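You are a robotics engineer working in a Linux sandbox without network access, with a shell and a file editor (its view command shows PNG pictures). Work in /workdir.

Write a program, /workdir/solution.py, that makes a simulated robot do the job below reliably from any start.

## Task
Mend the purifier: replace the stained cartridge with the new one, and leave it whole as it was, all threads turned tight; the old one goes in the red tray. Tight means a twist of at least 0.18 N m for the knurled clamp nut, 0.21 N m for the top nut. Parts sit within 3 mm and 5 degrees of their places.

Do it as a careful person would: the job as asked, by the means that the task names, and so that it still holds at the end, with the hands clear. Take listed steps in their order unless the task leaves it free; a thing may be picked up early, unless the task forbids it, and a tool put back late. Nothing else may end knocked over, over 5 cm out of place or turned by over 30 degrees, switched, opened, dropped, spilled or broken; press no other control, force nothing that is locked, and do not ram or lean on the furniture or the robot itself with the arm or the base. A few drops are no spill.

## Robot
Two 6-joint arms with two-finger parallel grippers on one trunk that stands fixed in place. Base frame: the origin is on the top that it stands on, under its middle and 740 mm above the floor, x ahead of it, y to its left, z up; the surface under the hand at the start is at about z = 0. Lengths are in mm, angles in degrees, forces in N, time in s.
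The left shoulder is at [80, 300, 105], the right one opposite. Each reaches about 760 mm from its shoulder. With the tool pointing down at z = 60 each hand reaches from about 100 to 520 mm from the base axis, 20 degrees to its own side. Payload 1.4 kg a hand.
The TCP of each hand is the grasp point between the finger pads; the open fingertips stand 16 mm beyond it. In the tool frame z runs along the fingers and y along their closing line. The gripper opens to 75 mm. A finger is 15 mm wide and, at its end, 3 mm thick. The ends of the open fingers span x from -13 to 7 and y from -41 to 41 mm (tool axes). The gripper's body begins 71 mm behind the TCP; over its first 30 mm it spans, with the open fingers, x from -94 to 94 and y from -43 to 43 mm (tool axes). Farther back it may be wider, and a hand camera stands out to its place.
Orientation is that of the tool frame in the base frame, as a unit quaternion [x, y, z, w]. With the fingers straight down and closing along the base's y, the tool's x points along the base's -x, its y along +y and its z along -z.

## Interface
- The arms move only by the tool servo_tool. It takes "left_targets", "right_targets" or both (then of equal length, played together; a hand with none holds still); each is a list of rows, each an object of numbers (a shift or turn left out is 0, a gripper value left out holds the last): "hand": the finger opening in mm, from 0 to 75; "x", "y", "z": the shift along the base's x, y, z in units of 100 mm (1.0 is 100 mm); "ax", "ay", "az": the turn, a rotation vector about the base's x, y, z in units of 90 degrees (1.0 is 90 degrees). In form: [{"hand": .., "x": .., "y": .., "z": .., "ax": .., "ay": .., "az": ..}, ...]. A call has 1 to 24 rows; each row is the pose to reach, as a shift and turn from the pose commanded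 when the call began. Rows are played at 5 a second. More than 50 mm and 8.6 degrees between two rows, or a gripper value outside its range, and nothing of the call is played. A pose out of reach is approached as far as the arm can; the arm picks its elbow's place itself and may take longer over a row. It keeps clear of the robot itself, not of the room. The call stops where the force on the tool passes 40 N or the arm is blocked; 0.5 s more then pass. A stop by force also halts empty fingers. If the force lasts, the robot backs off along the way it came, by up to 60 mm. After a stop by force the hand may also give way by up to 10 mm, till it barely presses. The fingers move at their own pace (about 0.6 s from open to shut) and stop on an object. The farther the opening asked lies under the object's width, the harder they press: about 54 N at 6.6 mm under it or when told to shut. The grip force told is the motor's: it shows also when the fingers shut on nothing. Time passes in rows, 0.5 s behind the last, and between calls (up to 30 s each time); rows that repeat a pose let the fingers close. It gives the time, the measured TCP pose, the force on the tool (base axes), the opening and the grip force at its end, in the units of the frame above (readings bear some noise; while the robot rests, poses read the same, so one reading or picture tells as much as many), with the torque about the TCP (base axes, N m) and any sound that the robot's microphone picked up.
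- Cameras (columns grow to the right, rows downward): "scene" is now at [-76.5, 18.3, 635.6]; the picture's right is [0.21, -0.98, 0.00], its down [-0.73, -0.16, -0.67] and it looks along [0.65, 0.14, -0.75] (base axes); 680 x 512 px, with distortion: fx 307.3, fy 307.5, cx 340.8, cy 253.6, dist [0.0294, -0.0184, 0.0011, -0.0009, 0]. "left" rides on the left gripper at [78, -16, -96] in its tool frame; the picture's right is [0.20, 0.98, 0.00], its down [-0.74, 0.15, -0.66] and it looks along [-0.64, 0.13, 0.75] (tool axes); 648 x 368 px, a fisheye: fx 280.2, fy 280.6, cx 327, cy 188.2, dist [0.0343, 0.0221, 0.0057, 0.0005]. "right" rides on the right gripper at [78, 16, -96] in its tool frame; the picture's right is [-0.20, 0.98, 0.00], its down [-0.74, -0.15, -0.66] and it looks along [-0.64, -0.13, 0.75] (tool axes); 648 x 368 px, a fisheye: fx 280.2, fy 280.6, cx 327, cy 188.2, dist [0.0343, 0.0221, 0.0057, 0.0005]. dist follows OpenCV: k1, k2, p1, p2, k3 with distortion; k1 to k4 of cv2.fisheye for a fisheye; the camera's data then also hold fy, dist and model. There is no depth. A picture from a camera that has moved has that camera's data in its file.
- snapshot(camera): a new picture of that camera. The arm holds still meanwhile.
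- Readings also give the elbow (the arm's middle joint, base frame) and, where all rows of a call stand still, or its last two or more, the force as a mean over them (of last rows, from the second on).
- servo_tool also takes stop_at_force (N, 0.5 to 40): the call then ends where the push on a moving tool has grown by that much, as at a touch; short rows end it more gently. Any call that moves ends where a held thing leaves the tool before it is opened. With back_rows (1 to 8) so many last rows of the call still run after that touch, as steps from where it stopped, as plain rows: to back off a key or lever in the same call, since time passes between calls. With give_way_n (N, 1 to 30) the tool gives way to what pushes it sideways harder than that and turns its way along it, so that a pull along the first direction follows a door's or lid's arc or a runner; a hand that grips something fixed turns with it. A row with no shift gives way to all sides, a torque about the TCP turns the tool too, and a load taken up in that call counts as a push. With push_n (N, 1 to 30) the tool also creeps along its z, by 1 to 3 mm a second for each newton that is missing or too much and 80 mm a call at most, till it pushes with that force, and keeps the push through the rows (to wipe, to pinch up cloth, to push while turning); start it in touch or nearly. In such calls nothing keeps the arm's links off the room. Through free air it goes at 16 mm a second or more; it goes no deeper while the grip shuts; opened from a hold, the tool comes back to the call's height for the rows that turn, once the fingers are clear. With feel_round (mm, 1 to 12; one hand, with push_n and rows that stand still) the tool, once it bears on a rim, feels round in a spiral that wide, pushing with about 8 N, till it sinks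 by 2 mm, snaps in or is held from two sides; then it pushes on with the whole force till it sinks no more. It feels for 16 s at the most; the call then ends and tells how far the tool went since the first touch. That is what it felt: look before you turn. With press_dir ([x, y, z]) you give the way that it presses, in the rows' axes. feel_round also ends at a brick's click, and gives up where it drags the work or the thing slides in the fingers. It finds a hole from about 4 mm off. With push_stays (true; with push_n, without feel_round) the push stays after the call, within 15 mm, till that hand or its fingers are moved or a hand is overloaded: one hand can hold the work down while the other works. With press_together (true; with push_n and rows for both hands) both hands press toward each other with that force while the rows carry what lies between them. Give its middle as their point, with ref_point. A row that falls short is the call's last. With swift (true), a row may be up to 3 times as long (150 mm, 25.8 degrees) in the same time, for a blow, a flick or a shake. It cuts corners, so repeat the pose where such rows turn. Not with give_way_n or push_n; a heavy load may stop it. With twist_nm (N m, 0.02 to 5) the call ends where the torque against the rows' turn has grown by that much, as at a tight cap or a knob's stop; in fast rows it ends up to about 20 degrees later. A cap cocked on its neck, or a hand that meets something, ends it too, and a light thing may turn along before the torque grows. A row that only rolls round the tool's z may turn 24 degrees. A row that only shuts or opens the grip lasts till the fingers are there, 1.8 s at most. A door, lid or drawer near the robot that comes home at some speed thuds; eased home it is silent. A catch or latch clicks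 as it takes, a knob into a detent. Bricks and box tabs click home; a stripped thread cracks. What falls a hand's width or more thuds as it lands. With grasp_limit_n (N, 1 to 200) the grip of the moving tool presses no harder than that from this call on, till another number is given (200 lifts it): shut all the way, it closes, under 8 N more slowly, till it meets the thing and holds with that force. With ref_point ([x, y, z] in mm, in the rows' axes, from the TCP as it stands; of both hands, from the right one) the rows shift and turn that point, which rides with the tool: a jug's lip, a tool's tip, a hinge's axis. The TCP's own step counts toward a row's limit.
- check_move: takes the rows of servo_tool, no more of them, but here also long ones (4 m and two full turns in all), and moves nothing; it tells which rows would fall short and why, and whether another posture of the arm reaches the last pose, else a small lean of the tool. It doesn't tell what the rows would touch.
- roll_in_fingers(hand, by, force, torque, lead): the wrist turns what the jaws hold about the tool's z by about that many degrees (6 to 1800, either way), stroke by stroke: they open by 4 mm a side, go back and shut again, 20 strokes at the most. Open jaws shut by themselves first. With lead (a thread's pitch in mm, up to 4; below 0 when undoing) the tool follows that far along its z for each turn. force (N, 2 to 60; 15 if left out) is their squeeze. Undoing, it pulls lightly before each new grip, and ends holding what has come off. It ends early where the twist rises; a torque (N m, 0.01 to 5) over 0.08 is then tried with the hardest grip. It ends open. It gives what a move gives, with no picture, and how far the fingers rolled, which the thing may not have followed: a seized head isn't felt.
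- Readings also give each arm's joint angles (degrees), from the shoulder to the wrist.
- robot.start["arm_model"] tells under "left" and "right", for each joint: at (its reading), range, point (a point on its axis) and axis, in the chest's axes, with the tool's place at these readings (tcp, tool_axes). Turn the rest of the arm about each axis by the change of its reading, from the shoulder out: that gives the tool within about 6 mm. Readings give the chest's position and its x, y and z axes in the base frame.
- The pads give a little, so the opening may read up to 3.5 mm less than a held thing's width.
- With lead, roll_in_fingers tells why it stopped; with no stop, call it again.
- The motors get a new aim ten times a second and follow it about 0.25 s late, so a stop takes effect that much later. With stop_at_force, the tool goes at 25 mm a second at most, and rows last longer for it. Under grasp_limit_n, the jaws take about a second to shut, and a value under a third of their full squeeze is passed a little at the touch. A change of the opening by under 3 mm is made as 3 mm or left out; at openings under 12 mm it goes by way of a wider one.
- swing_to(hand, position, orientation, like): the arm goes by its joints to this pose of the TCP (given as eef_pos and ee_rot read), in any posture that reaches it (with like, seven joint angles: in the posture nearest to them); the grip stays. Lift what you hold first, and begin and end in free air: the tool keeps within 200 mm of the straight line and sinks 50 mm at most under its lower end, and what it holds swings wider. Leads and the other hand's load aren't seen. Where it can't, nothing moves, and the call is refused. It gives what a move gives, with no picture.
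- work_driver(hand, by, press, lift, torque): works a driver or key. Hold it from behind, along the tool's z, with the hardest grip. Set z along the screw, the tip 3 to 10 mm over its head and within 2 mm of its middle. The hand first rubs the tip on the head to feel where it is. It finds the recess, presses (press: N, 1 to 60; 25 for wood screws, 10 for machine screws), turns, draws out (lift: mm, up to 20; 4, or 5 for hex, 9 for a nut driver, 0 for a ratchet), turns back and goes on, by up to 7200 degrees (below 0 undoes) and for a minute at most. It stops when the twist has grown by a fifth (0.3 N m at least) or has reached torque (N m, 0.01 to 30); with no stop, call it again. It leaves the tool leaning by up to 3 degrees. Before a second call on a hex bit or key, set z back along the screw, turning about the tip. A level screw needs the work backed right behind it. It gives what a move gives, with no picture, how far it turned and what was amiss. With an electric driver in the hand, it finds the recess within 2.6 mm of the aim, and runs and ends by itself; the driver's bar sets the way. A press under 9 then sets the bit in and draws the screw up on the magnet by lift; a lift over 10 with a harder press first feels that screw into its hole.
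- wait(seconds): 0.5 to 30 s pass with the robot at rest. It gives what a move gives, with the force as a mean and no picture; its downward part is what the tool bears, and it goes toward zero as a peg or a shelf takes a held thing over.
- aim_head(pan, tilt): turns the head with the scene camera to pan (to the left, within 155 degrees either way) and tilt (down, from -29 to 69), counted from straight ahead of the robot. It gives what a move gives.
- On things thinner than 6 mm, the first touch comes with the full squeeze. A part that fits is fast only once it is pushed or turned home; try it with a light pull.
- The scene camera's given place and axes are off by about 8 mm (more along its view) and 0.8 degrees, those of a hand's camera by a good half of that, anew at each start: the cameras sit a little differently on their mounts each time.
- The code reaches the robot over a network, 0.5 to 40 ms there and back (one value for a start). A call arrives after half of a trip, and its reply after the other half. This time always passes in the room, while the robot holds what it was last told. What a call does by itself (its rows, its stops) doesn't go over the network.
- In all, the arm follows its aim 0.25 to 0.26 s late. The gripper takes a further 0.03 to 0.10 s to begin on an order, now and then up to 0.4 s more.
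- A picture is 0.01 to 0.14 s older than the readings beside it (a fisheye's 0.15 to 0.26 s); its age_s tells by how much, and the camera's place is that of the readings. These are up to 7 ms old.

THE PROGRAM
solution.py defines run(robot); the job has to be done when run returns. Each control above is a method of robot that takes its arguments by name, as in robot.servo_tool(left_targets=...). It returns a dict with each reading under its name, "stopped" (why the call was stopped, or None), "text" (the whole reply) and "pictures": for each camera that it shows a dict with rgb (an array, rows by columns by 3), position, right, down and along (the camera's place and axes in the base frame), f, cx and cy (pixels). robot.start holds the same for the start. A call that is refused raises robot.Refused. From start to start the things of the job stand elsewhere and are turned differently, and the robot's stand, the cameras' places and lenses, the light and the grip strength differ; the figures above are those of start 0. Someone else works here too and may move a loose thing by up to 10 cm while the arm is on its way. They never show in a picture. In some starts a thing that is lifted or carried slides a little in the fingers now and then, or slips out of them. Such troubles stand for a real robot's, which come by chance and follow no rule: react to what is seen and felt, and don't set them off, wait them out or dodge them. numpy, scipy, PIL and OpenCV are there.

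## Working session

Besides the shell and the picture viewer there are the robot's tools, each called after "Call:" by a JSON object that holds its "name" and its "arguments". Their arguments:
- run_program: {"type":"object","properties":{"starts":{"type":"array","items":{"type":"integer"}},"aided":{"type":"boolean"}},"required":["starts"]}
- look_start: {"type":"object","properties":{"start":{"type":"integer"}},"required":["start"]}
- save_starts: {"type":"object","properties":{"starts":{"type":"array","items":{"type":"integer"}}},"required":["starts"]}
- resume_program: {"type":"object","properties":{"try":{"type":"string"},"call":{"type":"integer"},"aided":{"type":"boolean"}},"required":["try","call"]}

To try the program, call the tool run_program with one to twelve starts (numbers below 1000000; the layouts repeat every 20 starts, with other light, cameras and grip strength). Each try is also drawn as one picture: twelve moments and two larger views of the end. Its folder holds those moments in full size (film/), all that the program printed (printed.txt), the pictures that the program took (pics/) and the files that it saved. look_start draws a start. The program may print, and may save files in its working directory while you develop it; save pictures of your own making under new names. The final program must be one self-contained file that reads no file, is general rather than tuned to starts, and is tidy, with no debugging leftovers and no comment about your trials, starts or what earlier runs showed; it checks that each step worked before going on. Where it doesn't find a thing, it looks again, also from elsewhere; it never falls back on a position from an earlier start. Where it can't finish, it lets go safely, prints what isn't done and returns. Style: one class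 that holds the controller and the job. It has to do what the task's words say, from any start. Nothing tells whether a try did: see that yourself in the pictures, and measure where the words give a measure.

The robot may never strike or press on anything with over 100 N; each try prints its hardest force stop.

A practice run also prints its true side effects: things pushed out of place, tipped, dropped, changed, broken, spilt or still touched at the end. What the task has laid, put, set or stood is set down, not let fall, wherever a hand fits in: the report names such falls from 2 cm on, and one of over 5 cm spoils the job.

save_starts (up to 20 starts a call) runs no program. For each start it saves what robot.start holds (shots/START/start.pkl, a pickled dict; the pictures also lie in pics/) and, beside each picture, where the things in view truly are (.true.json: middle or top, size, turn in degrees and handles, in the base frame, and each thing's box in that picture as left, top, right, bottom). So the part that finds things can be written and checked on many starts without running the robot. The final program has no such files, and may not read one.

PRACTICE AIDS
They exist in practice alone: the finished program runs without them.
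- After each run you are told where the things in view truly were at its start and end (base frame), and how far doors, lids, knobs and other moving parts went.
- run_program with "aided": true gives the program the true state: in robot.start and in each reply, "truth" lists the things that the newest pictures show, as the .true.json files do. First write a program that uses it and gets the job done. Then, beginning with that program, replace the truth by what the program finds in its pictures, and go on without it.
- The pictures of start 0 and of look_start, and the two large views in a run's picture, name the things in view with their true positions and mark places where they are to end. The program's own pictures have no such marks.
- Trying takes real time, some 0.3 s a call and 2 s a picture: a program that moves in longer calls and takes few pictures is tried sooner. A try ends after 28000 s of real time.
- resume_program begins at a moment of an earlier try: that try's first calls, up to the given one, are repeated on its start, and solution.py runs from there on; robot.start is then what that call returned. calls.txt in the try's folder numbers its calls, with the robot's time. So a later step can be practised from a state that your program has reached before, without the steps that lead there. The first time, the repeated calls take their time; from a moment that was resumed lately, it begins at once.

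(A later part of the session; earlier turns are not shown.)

```bash
cd /workdir; cat src/g_handle.py
```

```text
    # ------------------------------------------------------------ planning

    def on_rod(self, name):
        """A place: where the part's middle is, how far it is lifted from there, and what it may be near."""
        size = PARTS[name]
        return Record(middle=self.purifier[:3, 3] + (size.seat + size.height / 2) * UP,
                      rise=ROD_TIP + 14 - size.seat, ignored=["stack", name], turning=size.lead > 0)

    def on_table(self, name, middle):
        return Record(middle=middle, rise=PARTS[name].grip + 32, ignored=[name], turning=False)

    def in_tray(self, name):
        return Record(middle=self.tray[:3, 3] + (TRAY_FLOOR + PARTS[name].height / 2) * UP,
                      rise=55, ignored=["tray", name], turning=False)

    def swing(self, hand, name, grip, middle, heading):
        """The headings between which the hand can turn a nut here."""
        arm, ends = self.arms[hand], []
        for sense in (-1, 1):
            joints, reached = None, heading
            for trial in heading + sense * np.arange(0, 81, 8):
                tool = holding_upright(grip, middle + 10 * UP, trial)
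                joints = solve_joints(arm, tool, joints, margin=4)
                if joints is None or self.room(hand, [lifted(tool, -10)], 45, ["stack", name])[0] < 10:
                    break
                reached = trial
            ends.append(reached)
        return ends

    def has_failed(self, hand, tool):
        """Whether the hand has lately been kept from getting to about this pose."""
        return any(plan.hand == hand and norm(plan.tool[:3, 3] - tool[:3, 3]) < 25
                   and norm(turn_of(inv(plan.tool) @ tool)) < 40 for plan in self.failed)

    def plan_place(self, hand, name, grip, place):
        """The best heading for having the part upright at the place: the tool's pose and a cost, or None."""
        arm, best = self.arms[hand], None
        outward = place.middle * [1, 1, 0] - arm.base
        favoured = bearing(outward) + (0, 40, -40)[self.repeats % 3]
        for offset in sorted(range(-165, 181, 15), key=abs) if norm(outward) < 620 else []:
            if best and best.cost < abs(offset) / 10:
                break
            tool = holding_upright(grip, place.middle, favoured + offset)
            if moved(tool, [0, 0, 100])[:2] @ unit(outward)[:2] < tool[:2, 3] @ unit(outward)[:2] - 45:
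                continue
            joints = solve_joints(arm, tool, margin=4)
            if joints is None or self.has_failed(hand, tool):
                continue
            if solve_joints(arm, lifted(tool, place.rise), joints) is None:
                continue
            tools = [lifted(tool, rise) for rise in np.linspace(0, place.rise, 4)]
            gap = self.room(hand, tools, wide_for(name), place.ignored).min()
            cost = abs(offset) / 10 + max(0, 30 - gap) ** 2 / 40
            if gap > 3 and (not best or cost < best.cost):
                best = Record(hand=hand, grip=grip, tool=tool, cost=cost)
        if best:
            best.cost += max(0, norm(outward) - 330) / 25
        if best and place.turning:
            first, last = self.swing(hand, name, grip, place.middle, heading_of(best.tool))
            best.cost += 2000 / (last - first + 1) - 12
        return best

    def plan_carry(self, name, *places, pitches=(20, 26, 32, 38, 44, 14)):
        """The hand, grip and tool pose at the first place that suit all the places best, or None."""
        options = []
        for hand in HANDS:
            for pitch in pitches:
                plans, cost = [], abs(pitch - pitches[0]) / 3
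                for place in places:
                    if all(plans) and all(cost < option[0] for option in options):
                        plans.append(self.plan_place(hand, name, grip_of(name, pitch), place))
                        cost += plans[-1].cost if plans[-1] else np.inf
                if len(plans) == len(places) and all(plans):
                    options.append((cost, plans[0]))
        return min(options, key=lambda option: option[0])[1] if options else None

    def grip_cost(self, hand, name, tool, opening, least=3):
        """What speaks against lowering the tool to here, at a loose part; infinite if it can't be done."""
        arm = self.arms[hand]
        joints = solve_joints(arm, tool, margin=4)
        if joints is None or self.has_failed(hand, tool) or solve_joints(arm, lifted(tool, 70), joints) is None:
            return np.inf
        gap = self.room(hand, [lifted(tool, rise) for rise in (0, 25, 50)], opening, [name]).min()
        strain = np.abs(joints[4:] - [90, 0]).sum() / 30 + max(0, norm(tool[:2, 3] - arm.base[:2]) - 420) / 8
        return max(0, 30 - gap) ** 2 / 40 + strain if gap > least else np.inf

    def crowding(self, hand, name, spots):
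        """How cramped each spot of the table is for the part, how awkward for the hand, and the gap round it."""
        gaps = clearances([pose(spot + 15 * UP) for spot in spots], np.zeros((1, 4)), self.obstacles(hand, [name]))
        awkward = np.maximum(0, np.abs(norm(spots - self.arms[hand].base, axis=1) - 310) - 40) / 8
        return np.maximum(0, 100 + PARTS[name].radius - gaps) / 6, awkward, gaps

    def plan_parking(self, hand, name, grip, fetcher, lying):
        """A bare spot of the table for the part, clear of everything and handy for the hand that fetches it."""
        size, spots, grip = PARTS[name], self.spots, stand_in(self.arms[hand], name, grip, lying)
        cramped, awkward, gaps = self.crowding(hand, name, spots)
        costs = cramped + awkward + (fetcher != hand) * self.crowding(fetcher, name, spots)[1]
        costs += np.maximum(0, 55 - self.margins) / 2 + norm(spots - self.purifier[:3, 3], axis=1) / 70
        usable = np.minimum(gaps - 10, self.margins) > size.radius + 15
        usable &= np.abs(norm(spots - self.arms[hand].base, axis=1) - 340) < 160
        best, least = None, np.inf
        for index in [k for k in np.argsort(costs) if usable[k]][:120]:
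            if least < costs[index] + 2:
                break
            place = self.on_table(name, spots[index] + size.height / 2 * UP)
            plan = self.plan_place(hand, name, grip, place)
            if plan and lying:
                later = hand_pose(spots[index] + (size.radius + 2) * UP, heading_of(plan.tool), 38)
                plan.cost += self.grip_cost(hand, name, later, wide_for(name))
            if plan and plan.cost + costs[index] < least:
                least = plan.cost + costs[index]
                best = Record(place=place, tool=plan.tool, cost=least)
        return best

    def plan_standing(self, name, fetcher, pitches, lying):
        """A grip on a lying part from which a quarter turn about the closing line stands it up, or None.

        With lying, the part is only to be moved to where there is room for that."""
        size, placed, options = PARTS[name], self.loose[name], []
        for hand, turn, pitch in product(HANDS, (180,) if name == self.upside_down else (180, 0), pitches):
            gripped = placed @ pose(turn=[0, turn, 0])
            point = moved(gripped, (size.height / 2 - size.grip) * UP) + 2 * UP
            tool = hand_pose(point, bearing(-pitch * gripped[:3, 2]), pitch)
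            grip, cost = inv(tool) @ gripped, self.grip_cost(hand, name, tool, wide_for(name))
            if cost < np.inf and (parking := self.plan_parking(hand, name, grip, fetcher, lying)):
                options.append(Record(hand=hand, grip=grip, tool=tool, lying=lying, cost=cost + parking.cost))
        return min(options, key=lambda option: option.cost, default=None)

    def push_ways(self, name):
        """The ways in which a loose part has room to be pushed; those to the best places first."""
        placed, obstacles = self.loose[name], self.obstacles("left", [name]) + self.obstacles("right", [name])
        count = 4 if tilt_of(placed) > 45 else 12
        ways = moved(pose(turn=[0, 0, bearing(placed[:3, 2])]), circle(1, 0, count))
        ends = placed[:3, 3] * [1, 1, 0] + PUSH * ways
        costs = np.min([sum(self.crowding(hand, name, ends)[:2]) for hand in HANDS], 0)
        costs += [10 * self.misses_at(pose(end)) for end in ends]
        for way in ways[np.argsort(costs)]:
            path = [pose(length * way) @ placed for length in np.linspace(0, PUSH, 5)]
            gaps = clearances(path, np.pad(skin_of(name), [(0, 0), (0, 1)]), obstacles)
            if gaps.min() > min(gaps[0], 5) - 4:
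                yield way

    def plan_push(self, name, least):
        """How the shut fingers can get behind a loose part, as low as may be, and push it; or None."""
        placed, heights = self.loose[name], moved(self.loose[name], skin_of(name))[:, 2]
        levels = np.arange(heights.min() + 11, min(heights.min() + 50, heights.max() + 1), 6)
        for way, height in product(self.push_ways(name), levels):
            options = []
            for hand, heading, pitch in product(HANDS, range(0, 360, 30), (20, 38, 0, -25)):
                tool = hand_pose([*placed[:2, 3], height], heading, pitch)
                if solve_joints(self.arms[hand], tool) is not None:
                    tool = backed_off(self.arms[hand], tool, way, (placed, PARTS[name].solids))
                    path = [pose(length * way) @ tool for length in (0, PUSH / 2, PUSH + 7)]
                    cost = sum(self.grip_cost(hand, name, step, 0, least) for step in path)
                    options += [Record(hand=hand, tool=tool, way=way, cost=cost)] if cost < np.inf else []
            if options:
                return min(options, key=lambda option: option.cost)
        return None

    # ------------------------------------------------------------ taking and setting down

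    def begin(self, plan, rise, opening):
        """Bring the planned hand above its part; the other one makes way."""
        across = plan.tool[1, 3] * self.arms[plan.hand].side < -60
        self.rest("right" if plan.hand == "left" else "left", 35 if across else 10)
        self.travel(plan.hand, lifted(plan.tool, rise), opening)

    def shut(self, hand, name, grip, rise):
        """Grip the part and tell whether it is held; fingers that miss it are opened and lifted clear."""
        self.set_fingers(hand, 0)
        self.held = Record(name=name, hand=hand, grip=grip)
        if abs(self.opening(hand) - PARTS[name].width) > 4:
            self.let_go(rise)
        return self.held is not None

    def let_go(self, rise):
        """Open the fingers and lift them clear."""
        hand, name, self.held = self.held.hand, self.held.name, None
        self.set_fingers(hand, wide_for(name))
        self.lift(hand, rise)

    def miss(self, name):
        """The part is not to be had where it was thought to be: look for it again."""
        self.missed.append(self.loose[name][:3, 3])
        self.seek_part(name)

    def check_free(self, name):
        """A part that stands round the rod is not loose: it belongs to the stack."""
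        size, placed = PARTS[name], self.loose[name]
        if norm(placed[:2, 3] - self.purifier[:2, 3]) < 9 and tilt_of(placed) < 45:
            self.stack.append(name)
            self.above_seat = max(self.loose.pop(name)[2, 3] - size.height / 2 - size.seat, 0.1)
            raise RuntimeError(f"the {name} is still on the rod")

    def close_in(self, name, plan, opening):
        """Bring the hand down to a loose part, looking on the way. False if it has to be planned anew."""
        hand, planned, rise = plan.hand, self.loose[name], PARTS[name].grip + 32
        self.begin(plan, rise, opening)
        for height, allowed in ((rise, 30), (0, 7)):
            before, view = self.loose[name], self.look(hand)
            if self.off_foot(before[:3, 3]) < 0:
                self.sight_purifier(hand, view)
            if not self.spot_part(name, view) and height and not self.misses_at(before):
                self.miss(name)
                return False
            self.check_free(name)
            change, target = inv(before) @ self.loose[name], self.loose[name] @ inv(planned) @ plan.tool
            blocked = height and self.room(hand, [target], opening, [name])[0] < -4
            if blocked or norm(change[:3, 3]) > allowed or tilt_of(change) > 15:
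                self.lift(hand, rise - height)
                return False
            if height:
                self.settle(hand, lifted(target, height), 2.0)
            self.settle(hand, target, 2.0 if height else 0.8)
        return True

    def approach(self, name, plan, opening):
        """Close in on a loose part; a plan that the hand is kept from following is not made again."""
        try:
            return self.close_in(name, plan, opening)
        except RuntimeError:
            self.failed.append(plan)
            raise

    def take(self, name, plan):
        """Grip a loose part and lift it. False if it has to be planned anew."""
        hand, rise = plan.hand, PARTS[name].grip + 32
        if not self.approach(name, plan, wide_for(name)):
            return False
        if not self.shut(hand, name, plan.grip, rise):
            self.miss(name)
            return False
        del self.loose[name]
        self.missed, self.failed = [], []
        self.lift(hand, rise)
        self.measure_grip(self.look(hand))
        return True

    def push(self, name):
        """Push a loose part that can't be gripped to where it has more room, and see where it comes to rest."""
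        plan = self.plan_push(name, 3) or self.plan_push(name, -2)
        if plan is None:
            self.miss(name)
        elif self.approach(name, plan, 0):
            hand, start = plan.hand, self.tool(plan.hand)
            self.play(hand, [pose(length * plan.way) @ start for length in (*range(4, PUSH + 8, 4), PUSH - 8)])
            self.missed.append(self.loose[name][:3, 3])
            self.loose[name] = pose(PUSH * plan.way) @ self.loose[name]
            self.lift(hand, 70)
            if not self.spot_part(name, self.look(hand)):
                self.seek_part(name)

    def press_down(self, hand, target, deepest):
        """Sink to the target and on till the hand stops following; how far above the target it bears."""
        for depth in np.arange(2, deepest + 1, 4):
            self.slide(hand, lifted(target, -depth), 4, touching=depth > 2)
            height = self.tool(hand)[2, 3] - target[2, 3]
            if height + depth > 2.5:
                return height
        return -np.inf

    def set_down(self, place, heading, attempt, lying=False):
        """Set the held part on the place, which it is already above, and let go; later attempts feel deeper."""
        hand, name = self.held.hand, self.held.name
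        target = holding_upright(stand_in(self.arms[hand], name, self.held.grip, lying), place.middle, heading)
        self.settle(hand, lifted(target, 7), 1.5)
        if not -np.inf < self.press_down(hand, target, 12 + 3 * attempt) < 9 + attempt:
            self.lift(hand, place.rise)
            return False
        self.loose[name] = at_rest(self.tool(hand) @ self.held.grip)
        self.let_go(place.rise)
        return True

    def park(self, fetcher=None, lying=False):
        """Stand or lay the held part on a bare spot of the table."""
        hand, name = self.held.hand, self.held.name
        for attempt in range(8):
            grip = self.held.grip
            plan = self.plan_parking(hand, name, grip, fetcher or hand, lying)
            plan = plan or self.plan_parking(hand, name, grip, fetcher or hand, lying := not lying)
            if plan is None:
                break
            self.travel(hand, lifted(plan.tool, plan.place.rise))
            view, spot = self.look(hand), plan.place.middle * [1, 1, 0]
            self.measure_grip(view)
            if attempt < 3 and tilt_of(inv(grip) @ self.held.grip) > 6:
                continue
            patch = spot + np.vstack([circle(radius, 0, 24) for radius in (10, 25, 40)])
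            bare, seen = bare_table(view, patch, self.screens(view))
            if attempt > 4 or bare.sum() >= 0.85 * seen.sum() - 2:
                if self.set_down(plan.place, heading_of(plan.tool), attempt, lying):
                    return
            self.margins = np.minimum(self.margins, norm(self.spots - spot, axis=1) - 20)
        raise RuntimeError(f"there is no room to set the {name} down")

    def hand_for(self, name, place):
        plan = self.plan_carry(name, place)
        if plan is None:
            raise RuntimeError(f"no hand can take the {name} to its place")
        return plan.hand

    def astray(self, name):
        """Whether a loose part lies on its side, or stands on or against the purifier."""
        return tilt_of(self.loose[name]) > 45 or self.off_foot(self.loose[name][:3, 3]) < PARTS[name].radius + 5

    def stand_up(self, name, destination):
        """Get a loose part to stand free; one that is upside down is laid down and stood on its other end."""
        for _ in range(10):
            if not self.astray(name) and name != self.upside_down:
                return
            self.check_free(name)
            source, fetcher = self.on_table(name, self.loose[name][:3, 3]), self.hand_for(name, destination)
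            lying = tilt_of(self.loose[name]) > 45
            laying = name == self.upside_down and not lying
            if lying:
                plan = self.plan_standing(name, fetcher, (38, 44, -40, -46), False)
                plan = plan or self.plan_standing(name, fetcher, (20, 5, -20), True)
            else:
                plan = self.plan_carry(name, source, pitches=(48, 38, 32) if laying else ANY_PITCH)
            if plan is None:
                self.push(name)
            elif self.take(name, plan):
                self.upside_down = name if laying else None
                self.park(fetcher, plan.lying if lying else laying)
        raise RuntimeError(f"the {name} could not be stood up")

    def pick_up(self, name, destination):
        """Get a loose part upright into a hand that can take it to the destination."""
        for _ in range(8):
            self.stand_up(name, destination)
            source = self.on_table(name, self.loose[name][:3, 3])
            direct = self.plan_carry(name, source, destination)
            plan = direct or self.plan_carry(name, source, pitches=ANY_PITCH)
            if plan is None:
                self.push(name)
            elif self.take(name, plan):
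                if direct:
                    return
                self.park(self.hand_for(name, destination))
        raise RuntimeError(f"the {name} could not be picked up")

    def discard(self):
        """Stand the held part in the red tray, or park it for a hand that can."""
        hand, name = self.held.hand, self.held.name
        for attempt in range(4):
            place = self.in_tray(name)
            plan = self.plan_place(hand, name, self.held.grip, place)
            if plan is None:
                return self.park(self.hand_for(name, place))
            self.travel(hand, lifted(plan.tool, place.rise))
            view = self.look(hand)
            self.measure_grip(view)
            if not self.spot_tray(view):
                self.seek("red tray", self.spot_tray)
            elif norm(self.in_tray(name).middle - place.middle) < 25:
                if self.set_down(self.in_tray(name), heading_of(plan.tool), attempt):
                    return self.spot_part(name, self.look(hand)) or self.seek_part(name)
        raise RuntimeError(f"the {name} could not be set in the tray")
```

```bash
cd /workdir; cat dev/mont.py; cat dev/build.py; cat dev/r2.py; cat dev/dbg.py; python dev/mont.py 4 0.6 runs/031_start96/pics/832_right.png runs/031_start99/pics/416_left.png runs/031_start101/pics/409_right.png runs/031_start107/pics/377_left.png; cat runs/031_start96/printed.txt
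```

```text
import sys,cv2,numpy as np,pickle
def load(f):
    if f.endswith('.pkl'):
        p=pickle.load(open(f,'rb'))['pic']; im=p['rgb'][:,:,::-1]
    else: im=cv2.imread(f)
    if im.shape[0]==368: im=im[::-1,::-1]
    im=im.copy(); cv2.putText(im,f.split('/')[-1],(4,14),0,0.5,(0,255,255),1)
    return im
def mont(ims,cols,scale=1,out='/workdir/pics/a.png'):
    H=max(i.shape[0] for i in ims);W=max(i.shape[1] for i in ims)
    ims=[np.pad(i,((0,H-i.shape[0]),(0,W-i.shape[1]),(0,0))) for i in ims]
    while len(ims)%cols: ims.append(np.zeros_like(ims[0]))
    m=np.vstack([np.hstack(ims[i:i+cols]) for i in range(0,len(ims),cols)])
    if scale!=1: m=cv2.resize(m,None,fx=scale,fy=scale,interpolation=cv2.INTER_AREA if scale<1 else cv2.INTER_CUBIC)
    cv2.imwrite(out,m)
if __name__=='__main__':
    mont([load(f) for f in sys.argv[3:]],int(sys.argv[1]),float(sys.argv[2]))
"build.py [experiment.py [state.pkl]] -> solution.py"
import sys,glob,base64,pickle
src=''.join(open(f).read() for f in sorted(glob.glob('/workdir/src/[a-z]_*.py')))
if len(sys.argv)>1:
    st=''
    if len(sys.argv)>2:
        d=pickle.load(open(sys.argv[2],'rb')); d=d.get('state',d); st=base64.b64encode(pickle.dumps(d)).decode()
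    src+=open('/workdir/dev/dbg.py').read()+f'\nSTATE={st!r}\n'+open(sys.argv[1]).read()
compile(src,'solution.py','exec'); open('/workdir/solution.py','w').write(src); print(len(src.splitlines()),'lines')
def run(robot):
    m=make(robot)
    try: m.mend()
    except Exception: m.say(traceback.format_exc()[-700:],show=True)
    m.say('END fitted',len(m.fitted),f'wall {time.time()-T0:.0f}',show=True)


# ---------------- development harness
import pickle, time, base64, sys, traceback
T0=time.time()
np.set_printoptions(precision=1, suppress=True, linewidth=190)
MOST_SETBACKS=4
class Dev(Mender):
    n=0; watch=(); shots=0; log=None; tag=''
    def say(self,*a,show=False):
        if self.log is None: self.log=open('log.txt','w')
        line=f"[{self.n} t{self.reading['clock']:.0f}] "+' '.join(str(np.round(x,2)) if isinstance(x,(float,np.floating)) else str(x) for x in a)
        self.log.write(line+'\n'); self.log.flush()
        if show: print(line)
    def call(self,control,**k):
        r=Mender.call(self,control,**k); self.n+=1
        extra={a:b for a,b in r.items() if not a.startswith(('stops so far','left_','right_','chest','head','text','clock','stopped','truth','pictures','taken','left joints','right joints'))}
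        if r.get('stopped') or extra: self.say('  !',control,r.get('stopped'),extra)
        return r
    def state(self): return {k:v for k,v in self.__dict__.items() if k not in('robot','log','reading','rng','setbacks')}
    def checkpoint(self,tag):
        pickle.dump(self.state(),open(f'state{self.n}.pkl','wb')); self.say('checkpoint',tag)
    def look(self,camera):
        v=Mender.look(self,camera); p=self.reading['pictures'][camera]
        pickle.dump(dict(pic=dict(p,rgb=cv2.imencode('.png',p['rgb'])[1]),camera=camera,pose=v.pose,tool=v.tool,opening=v.opening,state=self.state(),reading={a:b for a,b in self.reading.items() if a!='pictures'}),open(f'v{self.n}.pkl','wb'))
        for t in self.reading.get('truth') or []:
            if any(w in t['name'] for w in self.watch): self.say('     TRUTH',t['name'],t.get('centre'),'tilt',t.get('tilt'),'yaw',t.get('yaw'))
        return v
    def sight_purifier(self,hand,view):
        a=view.tool.copy(); p=self.purifier; ok=Mender.sight_purifier(self,hand,view); self.say('  sight',hand,ok,view.tool[:3,3]-a[:3,3],turn_of(view.tool@inv(a)),LAST[0],'drift',(self.purifier-p)[:2,3],round(turn_of(self.purifier@inv(p))[2],1)); return ok
    def measure_grip(self,view):
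        a=view.tool@self.held.grip; ok=Mender.measure_grip(self,view); b=view.tool@self.held.grip
        self.say('  grip',self.held.name,f'S{ok:.2f}',(b[:3,3]-a[:3,3])@pose(turn=[0,0,heading_of(view.tool)])[:3,:3],turn_of(b@inv(a))@view.tool[:3,:3],LAST[0],'w',view.opening); return ok
    def part_fits(self,name,view):
        f=Mender.part_fits(self,name,view); b=max(f,key=lambda x:x.score) if f else None; self.say('  spot',name,bool(f),b.pose[:3,3] if f else '',b.pose[:3,2] if f else '',LAST[1][:3]); return f
    def spot_tray(self,view):
        ok=Mender.spot_tray(self,view); self.say('  spot tray',ok,self.tray[:3,3] if ok else '',LAST[1]); return ok
    def brief(self,tag,hand,show=False):
        l=self.reading; T=self.tool(hand); o=self.purifier[:3,3]
        at=(T@self.held.grip)[:3,3]-o-UP*PARTS[self.held.name].height/2 if self.held else moved(T,GRIP_POINT)-o
        self.say(tag,at,'hd',round(heading_of(T),1),'F',l[hand+'_ft_force'],'T',l[hand+'_ft_torque'],'w',l[hand+'_gripper_width'],show=show)
    def turn(self,nut,heading,*a,**k):
        r=Mender.turn(self,nut,heading,*a,**k); self.brief(f'  turn {nut.turned:.0f} h{nut.height:.1f} {a} {r}',self.held.hand); return r
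    def regrip(self,nut,heading):
        Mender.regrip(self,nut,heading); self.brief('  regrip',self.held.hand)
    def bottom(self):
        T=self.tool(self.held.hand); return (moved(T@self.held.grip,[0,0,-PARTS[self.held.name].height/2])-self.purifier[:3,3])@pose(turn=[0,0,heading_of(T)])[:3,:3]
    def play(self,hand,targets,*a,**k):
        r=Mender.play(self,hand,targets,*a,**k); who=sys._getframe(1).f_code.co_name; who=sys._getframe(2).f_code.co_name if who=='play' else who
        if who in('lower_on_rod','bring_over_rod','rub') and self.held:
            F=np.array(self.reading[hand+'_ft_force'])@pose(turn=[0,0,heading_of(self.tool(hand))])[:3,:3]
            self.say('    '+('hover' if who[0]=='b' else 'RUB' if who=='rub' else 'down'),self.held.name,self.bottom(),'F',F)
        return r
    def lower_on_rod(self,heading,rest):
        n=self.n; Mender.lower_on_rod(self,heading,rest); self.say('  GATE',self.held.name,rest,'calls',self.n-n,self.bottom())
    def spot_on_rod(self,name,view):
        ok=Mender.spot_on_rod(self,name,view); self.say('  on rod',name,ok,self.above_seat,LAST[0]); return ok
    def step(self):
        self.checkpoint(f'stack {self.stack[-1:]} held {self.held and self.held.name} fitted {len(self.fitted)} wall {time.time()-T0:.0f}')
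        try: return Mender.step(self)
        except Exception as e:
            self.say('SETBACK',repr(e),[f'{f.name}:{f.lineno}' for f in traceback.extract_tb(e.__traceback__)][1:],show=not isinstance(e,RuntimeError)); raise
    def press_down(self,hand,*a):
        r=Mender.press_down(self,hand,*a); self.brief(f'  press {r:.1f}',hand); return r
    def shut(self,hand,name,grip,*a):
        self.brief('  before shut '+name,hand); r=Mender.shut(self,hand,name,grip,*a); self.brief(f'  shut {r}',hand); return r
    def travel(self,hand,goal,opening=None):
        Mender.travel(self,hand,goal,opening); T=self.tool(hand); self.say('  travel',hand,goal[:3,3],'hd',round(heading_of(T)),'pitch',round(np.degrees(np.arcsin(-T[2,0]))),'miss',T[:3,3]-goal[:3,3],'w',self.opening(hand))
LAST=['','']
_fit_edges,_find_body=fit_edges,find_body
def fit_edges(*a,**k):
    f=_fit_edges(*a,**k); LAST[0]=f's{f.support:.2f} n{f.count}'; return f
def find_body(*a,**k):
    f=_find_body(*a,**k); LAST[1]=[f'{x.score:.2f}/{x.support:.2f}' for x in f]; return f
def make(robot):
    m=Dev(robot)
    if STATE:
        s=pickle.loads(base64.b64decode(STATE)); m.__dict__.update(s)
    return m
Setback: the old cartridge slipped out of the fingers.
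Setback: the old cartridge could not be picked up.
Setback: the old cartridge could not be picked up.
The purifier is mended.
```

View /workdir/pics/a.png

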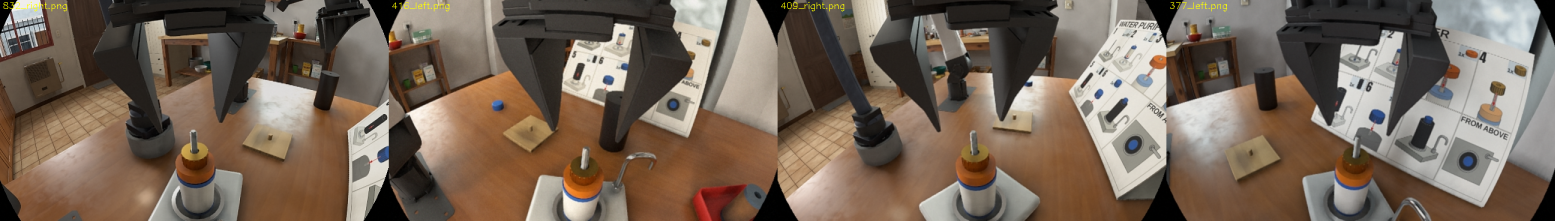

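```bash
cd /workdir; P=runs/031_start96/pics; python dev/mont.py 4 0.6 $P/234_left.png $P/240_left.png $P/243_left.png $P/251_left.png $P/254_left.png $P/260_left.png $P/262_left.png $P/268_left.png $P/271_left.png $P/278_left.png $P/280_left.png $P/286_left.png $P/290_left.png $P/295_left.png $P/298_left.png $P/312_left.png; sed -n 228,345p runs/031_start96/calls.txt | cut -c1-110
```

```text
228 395.0 s servo_tool
229 395.0 s snapshot
230 399.1 s servo_tool
231 400.0 s servo_tool
232 400.0 s snapshot
233 401.5 s servo_tool
234 402.4 s servo_tool
235 403.3 s servo_tool
236 404.8 s servo_tool
237 406.5 s servo_tool
238 406.5 s snapshot
239 411.7 s servo_tool
240 411.7 s snapshot
241 415.5 s servo_tool
242 416.8 s servo_tool
243 417.7 s servo_tool
244 419.4 s servo_tool
245 421.5 s servo_tool
246 421.5 s snapshot
247 425.9 s servo_tool
248 426.8 s servo_tool
249 426.8 s snapshot
250 430.4 s servo_tool
251 431.3 s servo_tool
252 432.8 s servo_tool
253 434.5 s servo_tool
254 434.5 s snapshot
255 438.9 s servo_tool
256 440.0 s servo_tool
257 440.0 s snapshot
258 445.6 s servo_tool
259 446.5 s servo_tool
260 446.5 s snapshot
261 448.3 s snapshot
262 448.6 s snapshot
263 450.4 s aim_head
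264 450.4 s snapshot
265 453.6 s aim_head
266 453.6 s snapshot
267 456.2 s aim_head
268 456.2 s snapshot
269 459.7 s servo_tool
270 460.6 s servo_tool
271 460.6 s snapshot
272 463.5 s servo_tool
273 465.2 s servo_tool
274 465.2 s snapshot
275 468.5 s servo_tool
276 471.6 s servo_tool
277 471.7 s snapshot
278 477.0 s servo_tool
279 477.9 s servo_tool
280 477.9 s snapshot
281 482.0 s servo_tool
282 483.1 s servo_tool
283 484.0 s servo_tool
284 484.0 s snapshot
285 487.2 s servo_tool
286 488.1 s servo_tool
287 489.0 s servo_tool
288 490.1 s servo_tool
289 491.9 s servo_tool
290 491.9 s snapshot
291 495.7 s servo_tool
292 496.6 s servo_tool
293 496.6 s snapshot
294 501.1 s servo_tool
295 502.0 s servo_tool
296 502.9 s servo_tool
297 504.2 s servo_tool
298 505.2 s servo_tool
299 506.9 s servo_tool
300 508.7 s servo_tool
301 508.7 s snapshot
302 512.6 s servo_tool
303 513.9 s servo_tool
304 513.9 s snapshot
305 515.3 s servo_tool
306 516.3 s servo_tool
307 517.2 s servo_tool
308 518.6 s servo_tool
309 520.3 s servo_tool
310 520.3 s snapshot
311 522.3 s servo_tool
312 522.3 s snapshot
313 523.8 s servo_tool
314 524.8 s servo_tool
315 526.1 s servo_tool
316 527.2 s servo_tool
317 528.9 s servo_tool
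318 530.6 s servo_tool
319 530.6 s snapshot
320 534.5 s servo_tool
321 535.4 s servo_tool
322 536.5 s servo_tool
323 536.5 s snapshot
324 540.0 s servo_tool
325 540.9 s servo_tool
326 541.8 s servo_tool
327 543.3 s servo_tool
328 545.0 s servo_tool
329 545.0 s snapshot
330 547.2 s servo_tool
331 547.2 s snapshot
332 551.6 s servo_tool
333 552.5 s servo_tool
334 553.8 s servo_tool
335 554.8 s servo_tool
336 556.5 s servo_tool
337 558.8 s servo_tool
338 558.8 s snapshot
339 562.6 s servo_tool
340 564.0 s servo_tool
341 564.0 s snapshot
342 567.3 s servo_tool
343 568.4 s servo_tool
344 570.1 s servo_tool
345 570.1 s snapshot
```

View /workdir/pics/a.png

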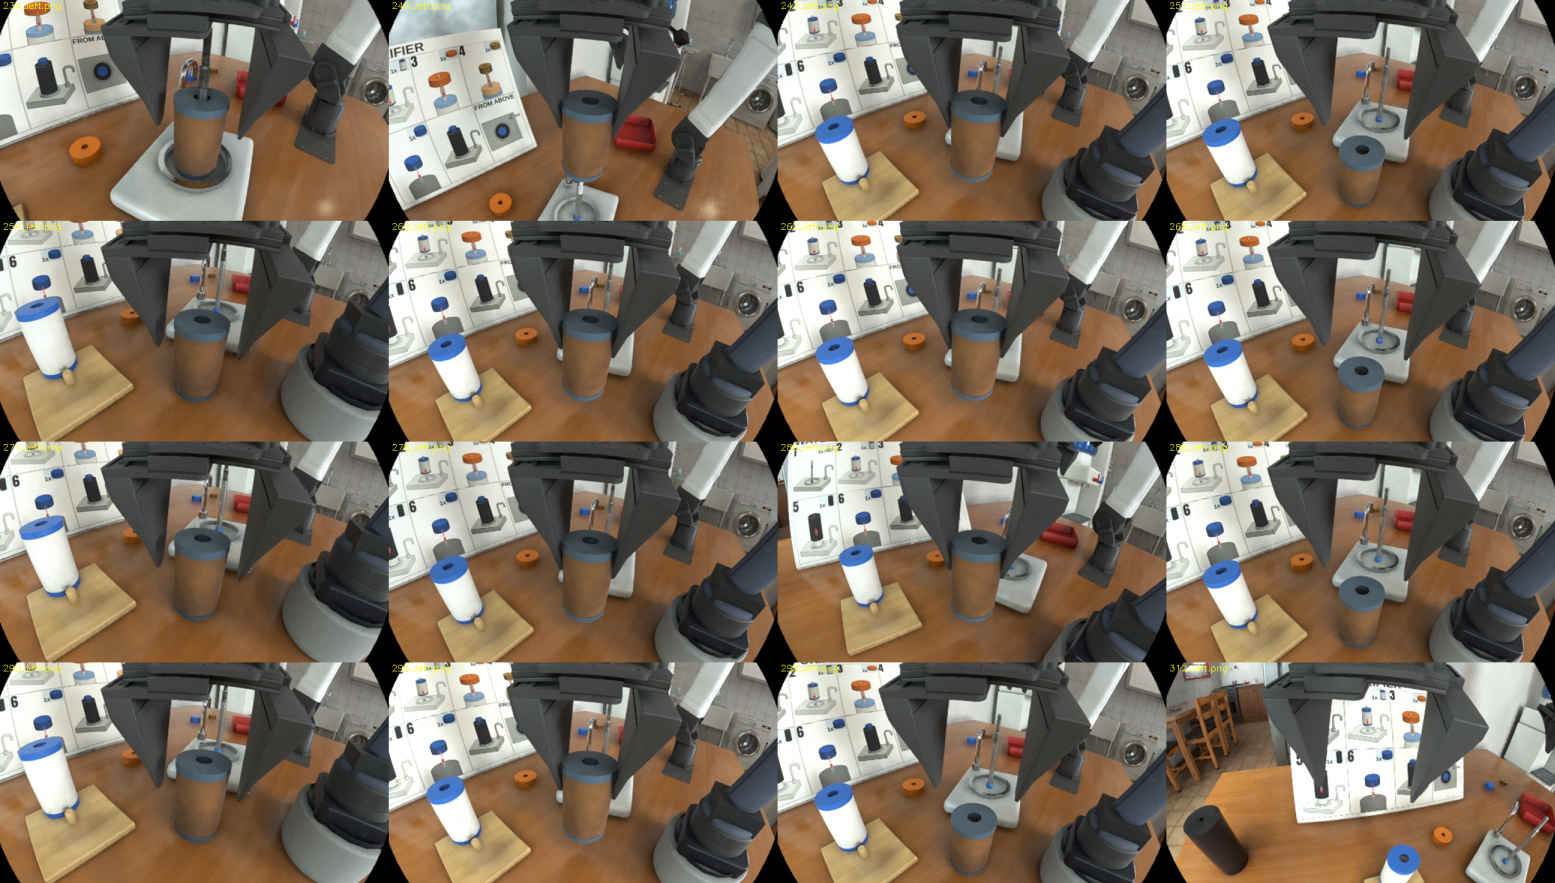

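```bash
cd /workdir; P=runs/031_start96/pics; python dev/mont.py 3 0.75 $P/023_scene.png $P/309_scene.png $P/629_scene.png; ls runs/031_start96; ls runs | grep -E "start(16|36|56|76)$"; cat dev/T.py; sed -n 95,200p src/f_class.py
```

```text
calls.txt
film
film.png
pics
printed.txt
solution.py
016_start16
028_start76
029_start76
"offline helpers on top of the sources"
import sys,pickle,glob,json,os,time
src=''.join(open(f).read() for f in sorted(glob.glob('/workdir/src/[a-z]_*.py')))
exec(compile(src,'/workdir/dev/_all.py','exec')); open('/workdir/dev/_all.py','w').write(src)
np.set_printoptions(precision=2, suppress=True, linewidth=170)
from mont import mont
_load=pickle.load
def _load_view(f):
    d=_load(f)
    if isinstance(d,dict) and 'pic' in d and d['pic']['rgb'].ndim<3: d['pic']['rgb']=cv2.imdecode(d['pic']['rgb'],1)
    return d
pickle.load=_load_view
def readpose(l,h):
    T=pose(l[h+'_eef_pos']); T[:3,:3]=Rotation.from_quat(l[h+'_ee_rot']).as_matrix(); return T
def overlay(view,items,S=2,box=None,flip=None):
    im=cv2.resize(np.clip(view.image[:,:,::-1],0,255).astype('uint8'),None,fx=S,fy=S,interpolation=cv2.INTER_CUBIC)
    for edges,T in items:
        for e in edges:
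            q,n,w=match_edge(view,e,T,2); uv=pixels(view,moved(T,e.points)); ok=(w>.2)&(np.abs(np.sum((uv-q)*n,1))<1)
            for p,o in zip(uv,ok): cv2.circle(im,tuple(np.int32((p+.5)*S)),1,(0,255,0) if o else (255,0,255),-1)
    if box: im=im[box[1]*S:box[3]*S,box[0]*S:box[2]*S]
    return im[::-1,::-1].copy() if (view.lens.fisheye if flip is None else flip) else im
PAL=dict(table=(40,70,110),wood=(120,200,200),white=(255,255,255),black=(0,0,0),blue=(255,0,0),slate=(255,255,0),orange=(0,140,255),brass=(0,255,0),red=(0,0,255))
def classes(view):
    im=sum(view.colours[k][...,None]*np.array(PAL.get(k,(255,0,255))) for k in view.colours).astype('uint8')
    return im[::-1,::-1].copy() if view.lens.fisheye else im
                break
            if self.slide(hand, target):
                raise RuntimeError(f"the {hand} hand was stopped")

    def trim(self, hand, axes=1):
        """Let the free hand's later aims make up for half of its present miss along and about these axes."""
        aim, read = self.aims[hand], self.read_pose(hand)
        miss = np.r_[read[:3, 3] - aim[:3, 3], turn_of(read @ inv(aim))]
        self.aims[hand] = nudged(aim, np.clip(miss, -2, 2) * axes / 2, aim[:3, 3])

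    def set_fingers(self, hand, opening, **options):
        self.call("servo_tool", **{hand + "_targets": [{"hand": float(opening)}]}, **options)

    def obstacles(self, hand, ignored=()):
        """What this hand must keep clear of; ignored may name loose parts, the "stack" and the "tray"."""
        other = self.tool("right" if hand == "left" else "left")
        things = [(np.eye(4), MAST), (other, OTHER_HAND),
                  (pose(self.arms[hand].base), ARM_BASE)]
        things += [(placed, PARTS[name].solids) for name, placed in self.loose.items() if name not in ignored]
        if self.purifier is not None:
            radius = max((PARTS[name].radius for name in self.stack), default=0)
            top = max((PARTS[name].seat + PARTS[name].height for name in self.stack), default=30) + self.above_seat
            tower = [] if "stack" in ignored else [cylinder(radius + 1, 0, top, None), cylinder(6, 0, ROD_TIP, None)]
            things.append((self.purifier, [FOOT, *(SPOUTS[end] for end in self.spout_ends), *tower]))
        if self.tray is not None and "tray" not in ignored:
            things.append((self.tray, TRAY_WALLS))
        if self.board is not None:
            things.append((self.board, BOARD))
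        if self.leaflet is not None:
            things.append((self.leaflet, BEHIND_LEAFLET))
        return things

    def room(self, hand, tools, opening, ignored=(), load=None):
        """For each pose, the gap between the hand with its load and the things round it."""
        tips, rest = hand_spheres(self.arms[hand], opening)
        spheres = np.vstack([tips, rest])
        if load:
            points = moved(load.grip, np.vstack([solid.core[::6] for solid in PARTS[load.name].solids]))
            spheres = np.vstack([spheres, np.c_[points, np.zeros(len(points))]])
        above_table = [3 * (headroom(tool, rest) - 6) for tool in tools]
        return np.minimum(clearances(tools, spheres, self.obstacles(hand, ignored)), above_table)

    def waypoints(self, hand, tool, joints, height, draw_in):
        """Joint angles that rise from this pose toward the height, and then perhaps draw the hand in."""
        arm, points = self.arms[hand], [joints]
        for rise in np.arange(20, height - tool[2, 3] + 20, 20):
            higher = solve_joints(arm, lifted(tool, rise), points[-1])
            if higher is None:
                break
            points = [joints, higher]
        if draw_in:
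            outward = tool[:3, 3] * [1, 1, 0] - arm.base
            place = arm.base + unit(outward) * np.clip(norm(outward), 260, 330) + height * UP
            points.append(solve_joints(arm, hand_pose(place, bearing(outward), 38)))
        return [point for point in points if point is not None]

    def leave_rod(self, hand):
        """If the fingers or their load are round the rod, lift them straight off it."""
        for slack in (6, 6, 6, 9 if self.load_of(hand) else 25):
            tool = self.tool(hand)
            if self.purifier is None or norm(tool[:2, 3] - self.purifier[:2, 3]) > 35:
                return
            lowest = self.underside() if self.load_of(hand) else tool[2, 3] - 18
            rise = self.purifier_top() + 10 - lowest
            if rise < slack:
                return
            if self.lift(hand, rise):
                break
        raise RuntimeError(f"the {hand} hand is caught on the rod")

    def purifier_top(self):
        return 152 + self.above_seat if "top nut" in self.stack else ROD_TIP

    def travel(self, hand, goal, opening=None):
        """Go to the goal by the lowest route that keeps clear of everything."""
        self.leave_rod(hand)
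        arm, start = self.arms[hand], self.tool(hand)
        end = solve_joints(arm, goal, margin=0)
        if end is None:
            raise RuntimeError(f"the {hand} hand can't reach")
        load, routes = self.load_of(hand), []
        for height, draw_in in ROUTES[2 * (self.repeats % 3):]:
            route = self.waypoints(hand, start, arm.joints, height, draw_in)
            route += self.waypoints(hand, goal, end, height, draw_in)[::-1]
            tools = [start] + [tool for a, b in zip(route, route[1:]) for tool in joint_steps(arm, a, b, 15, 8)]
            gaps = self.room(hand, tools, max(opening or 0, self.opening(hand)), load=load)
            way = np.r_[0, np.cumsum([norm(b[:3, 3] - a[:3, 3]) for a, b in zip(tools, tools[1:])])]
            wanted = np.minimum(28, np.minimum(gaps[0] + 0.15 * way, gaps[-1] + 0.15 * (way[-1] - way)))
            routes.append((np.min(gaps - wanted), route))
            if routes[-1][0] > -2:
                break
        _, route = max(routes, key=lambda option: option[0])
        tools = [tool for a, b in zip(route, route[1:]) for tool in joint_steps(arm, a, b, 25 if load else 40, 7.5)]
        if self.play(hand, [*tools, goal], None if opening is None else {0: opening}):
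            raise RuntimeError(f"the {hand} hand was stopped on its way")
        self.settle(hand, goal, 3.0)
        if norm(self.tool(hand)[:3, 3] - goal[:3, 3]) > 8:
            raise RuntimeError(f"the {hand} hand fell short")

    def lookout(self, hand, azimuth=10.0, turn=0.0, reach=215.0):
        """A pose above everything from which the hand's camera overlooks the table."""
        arm = self.arms[hand]
        place = moved(pose(arm.base, [0, 0, arm.side * azimuth]), [reach, 0, 190])
        return hand_pose(place, arm.side * (azimuth + turn), 16 + (reach - 215) / 15)

    def rest(self, hand, azimuth=10.0):
```

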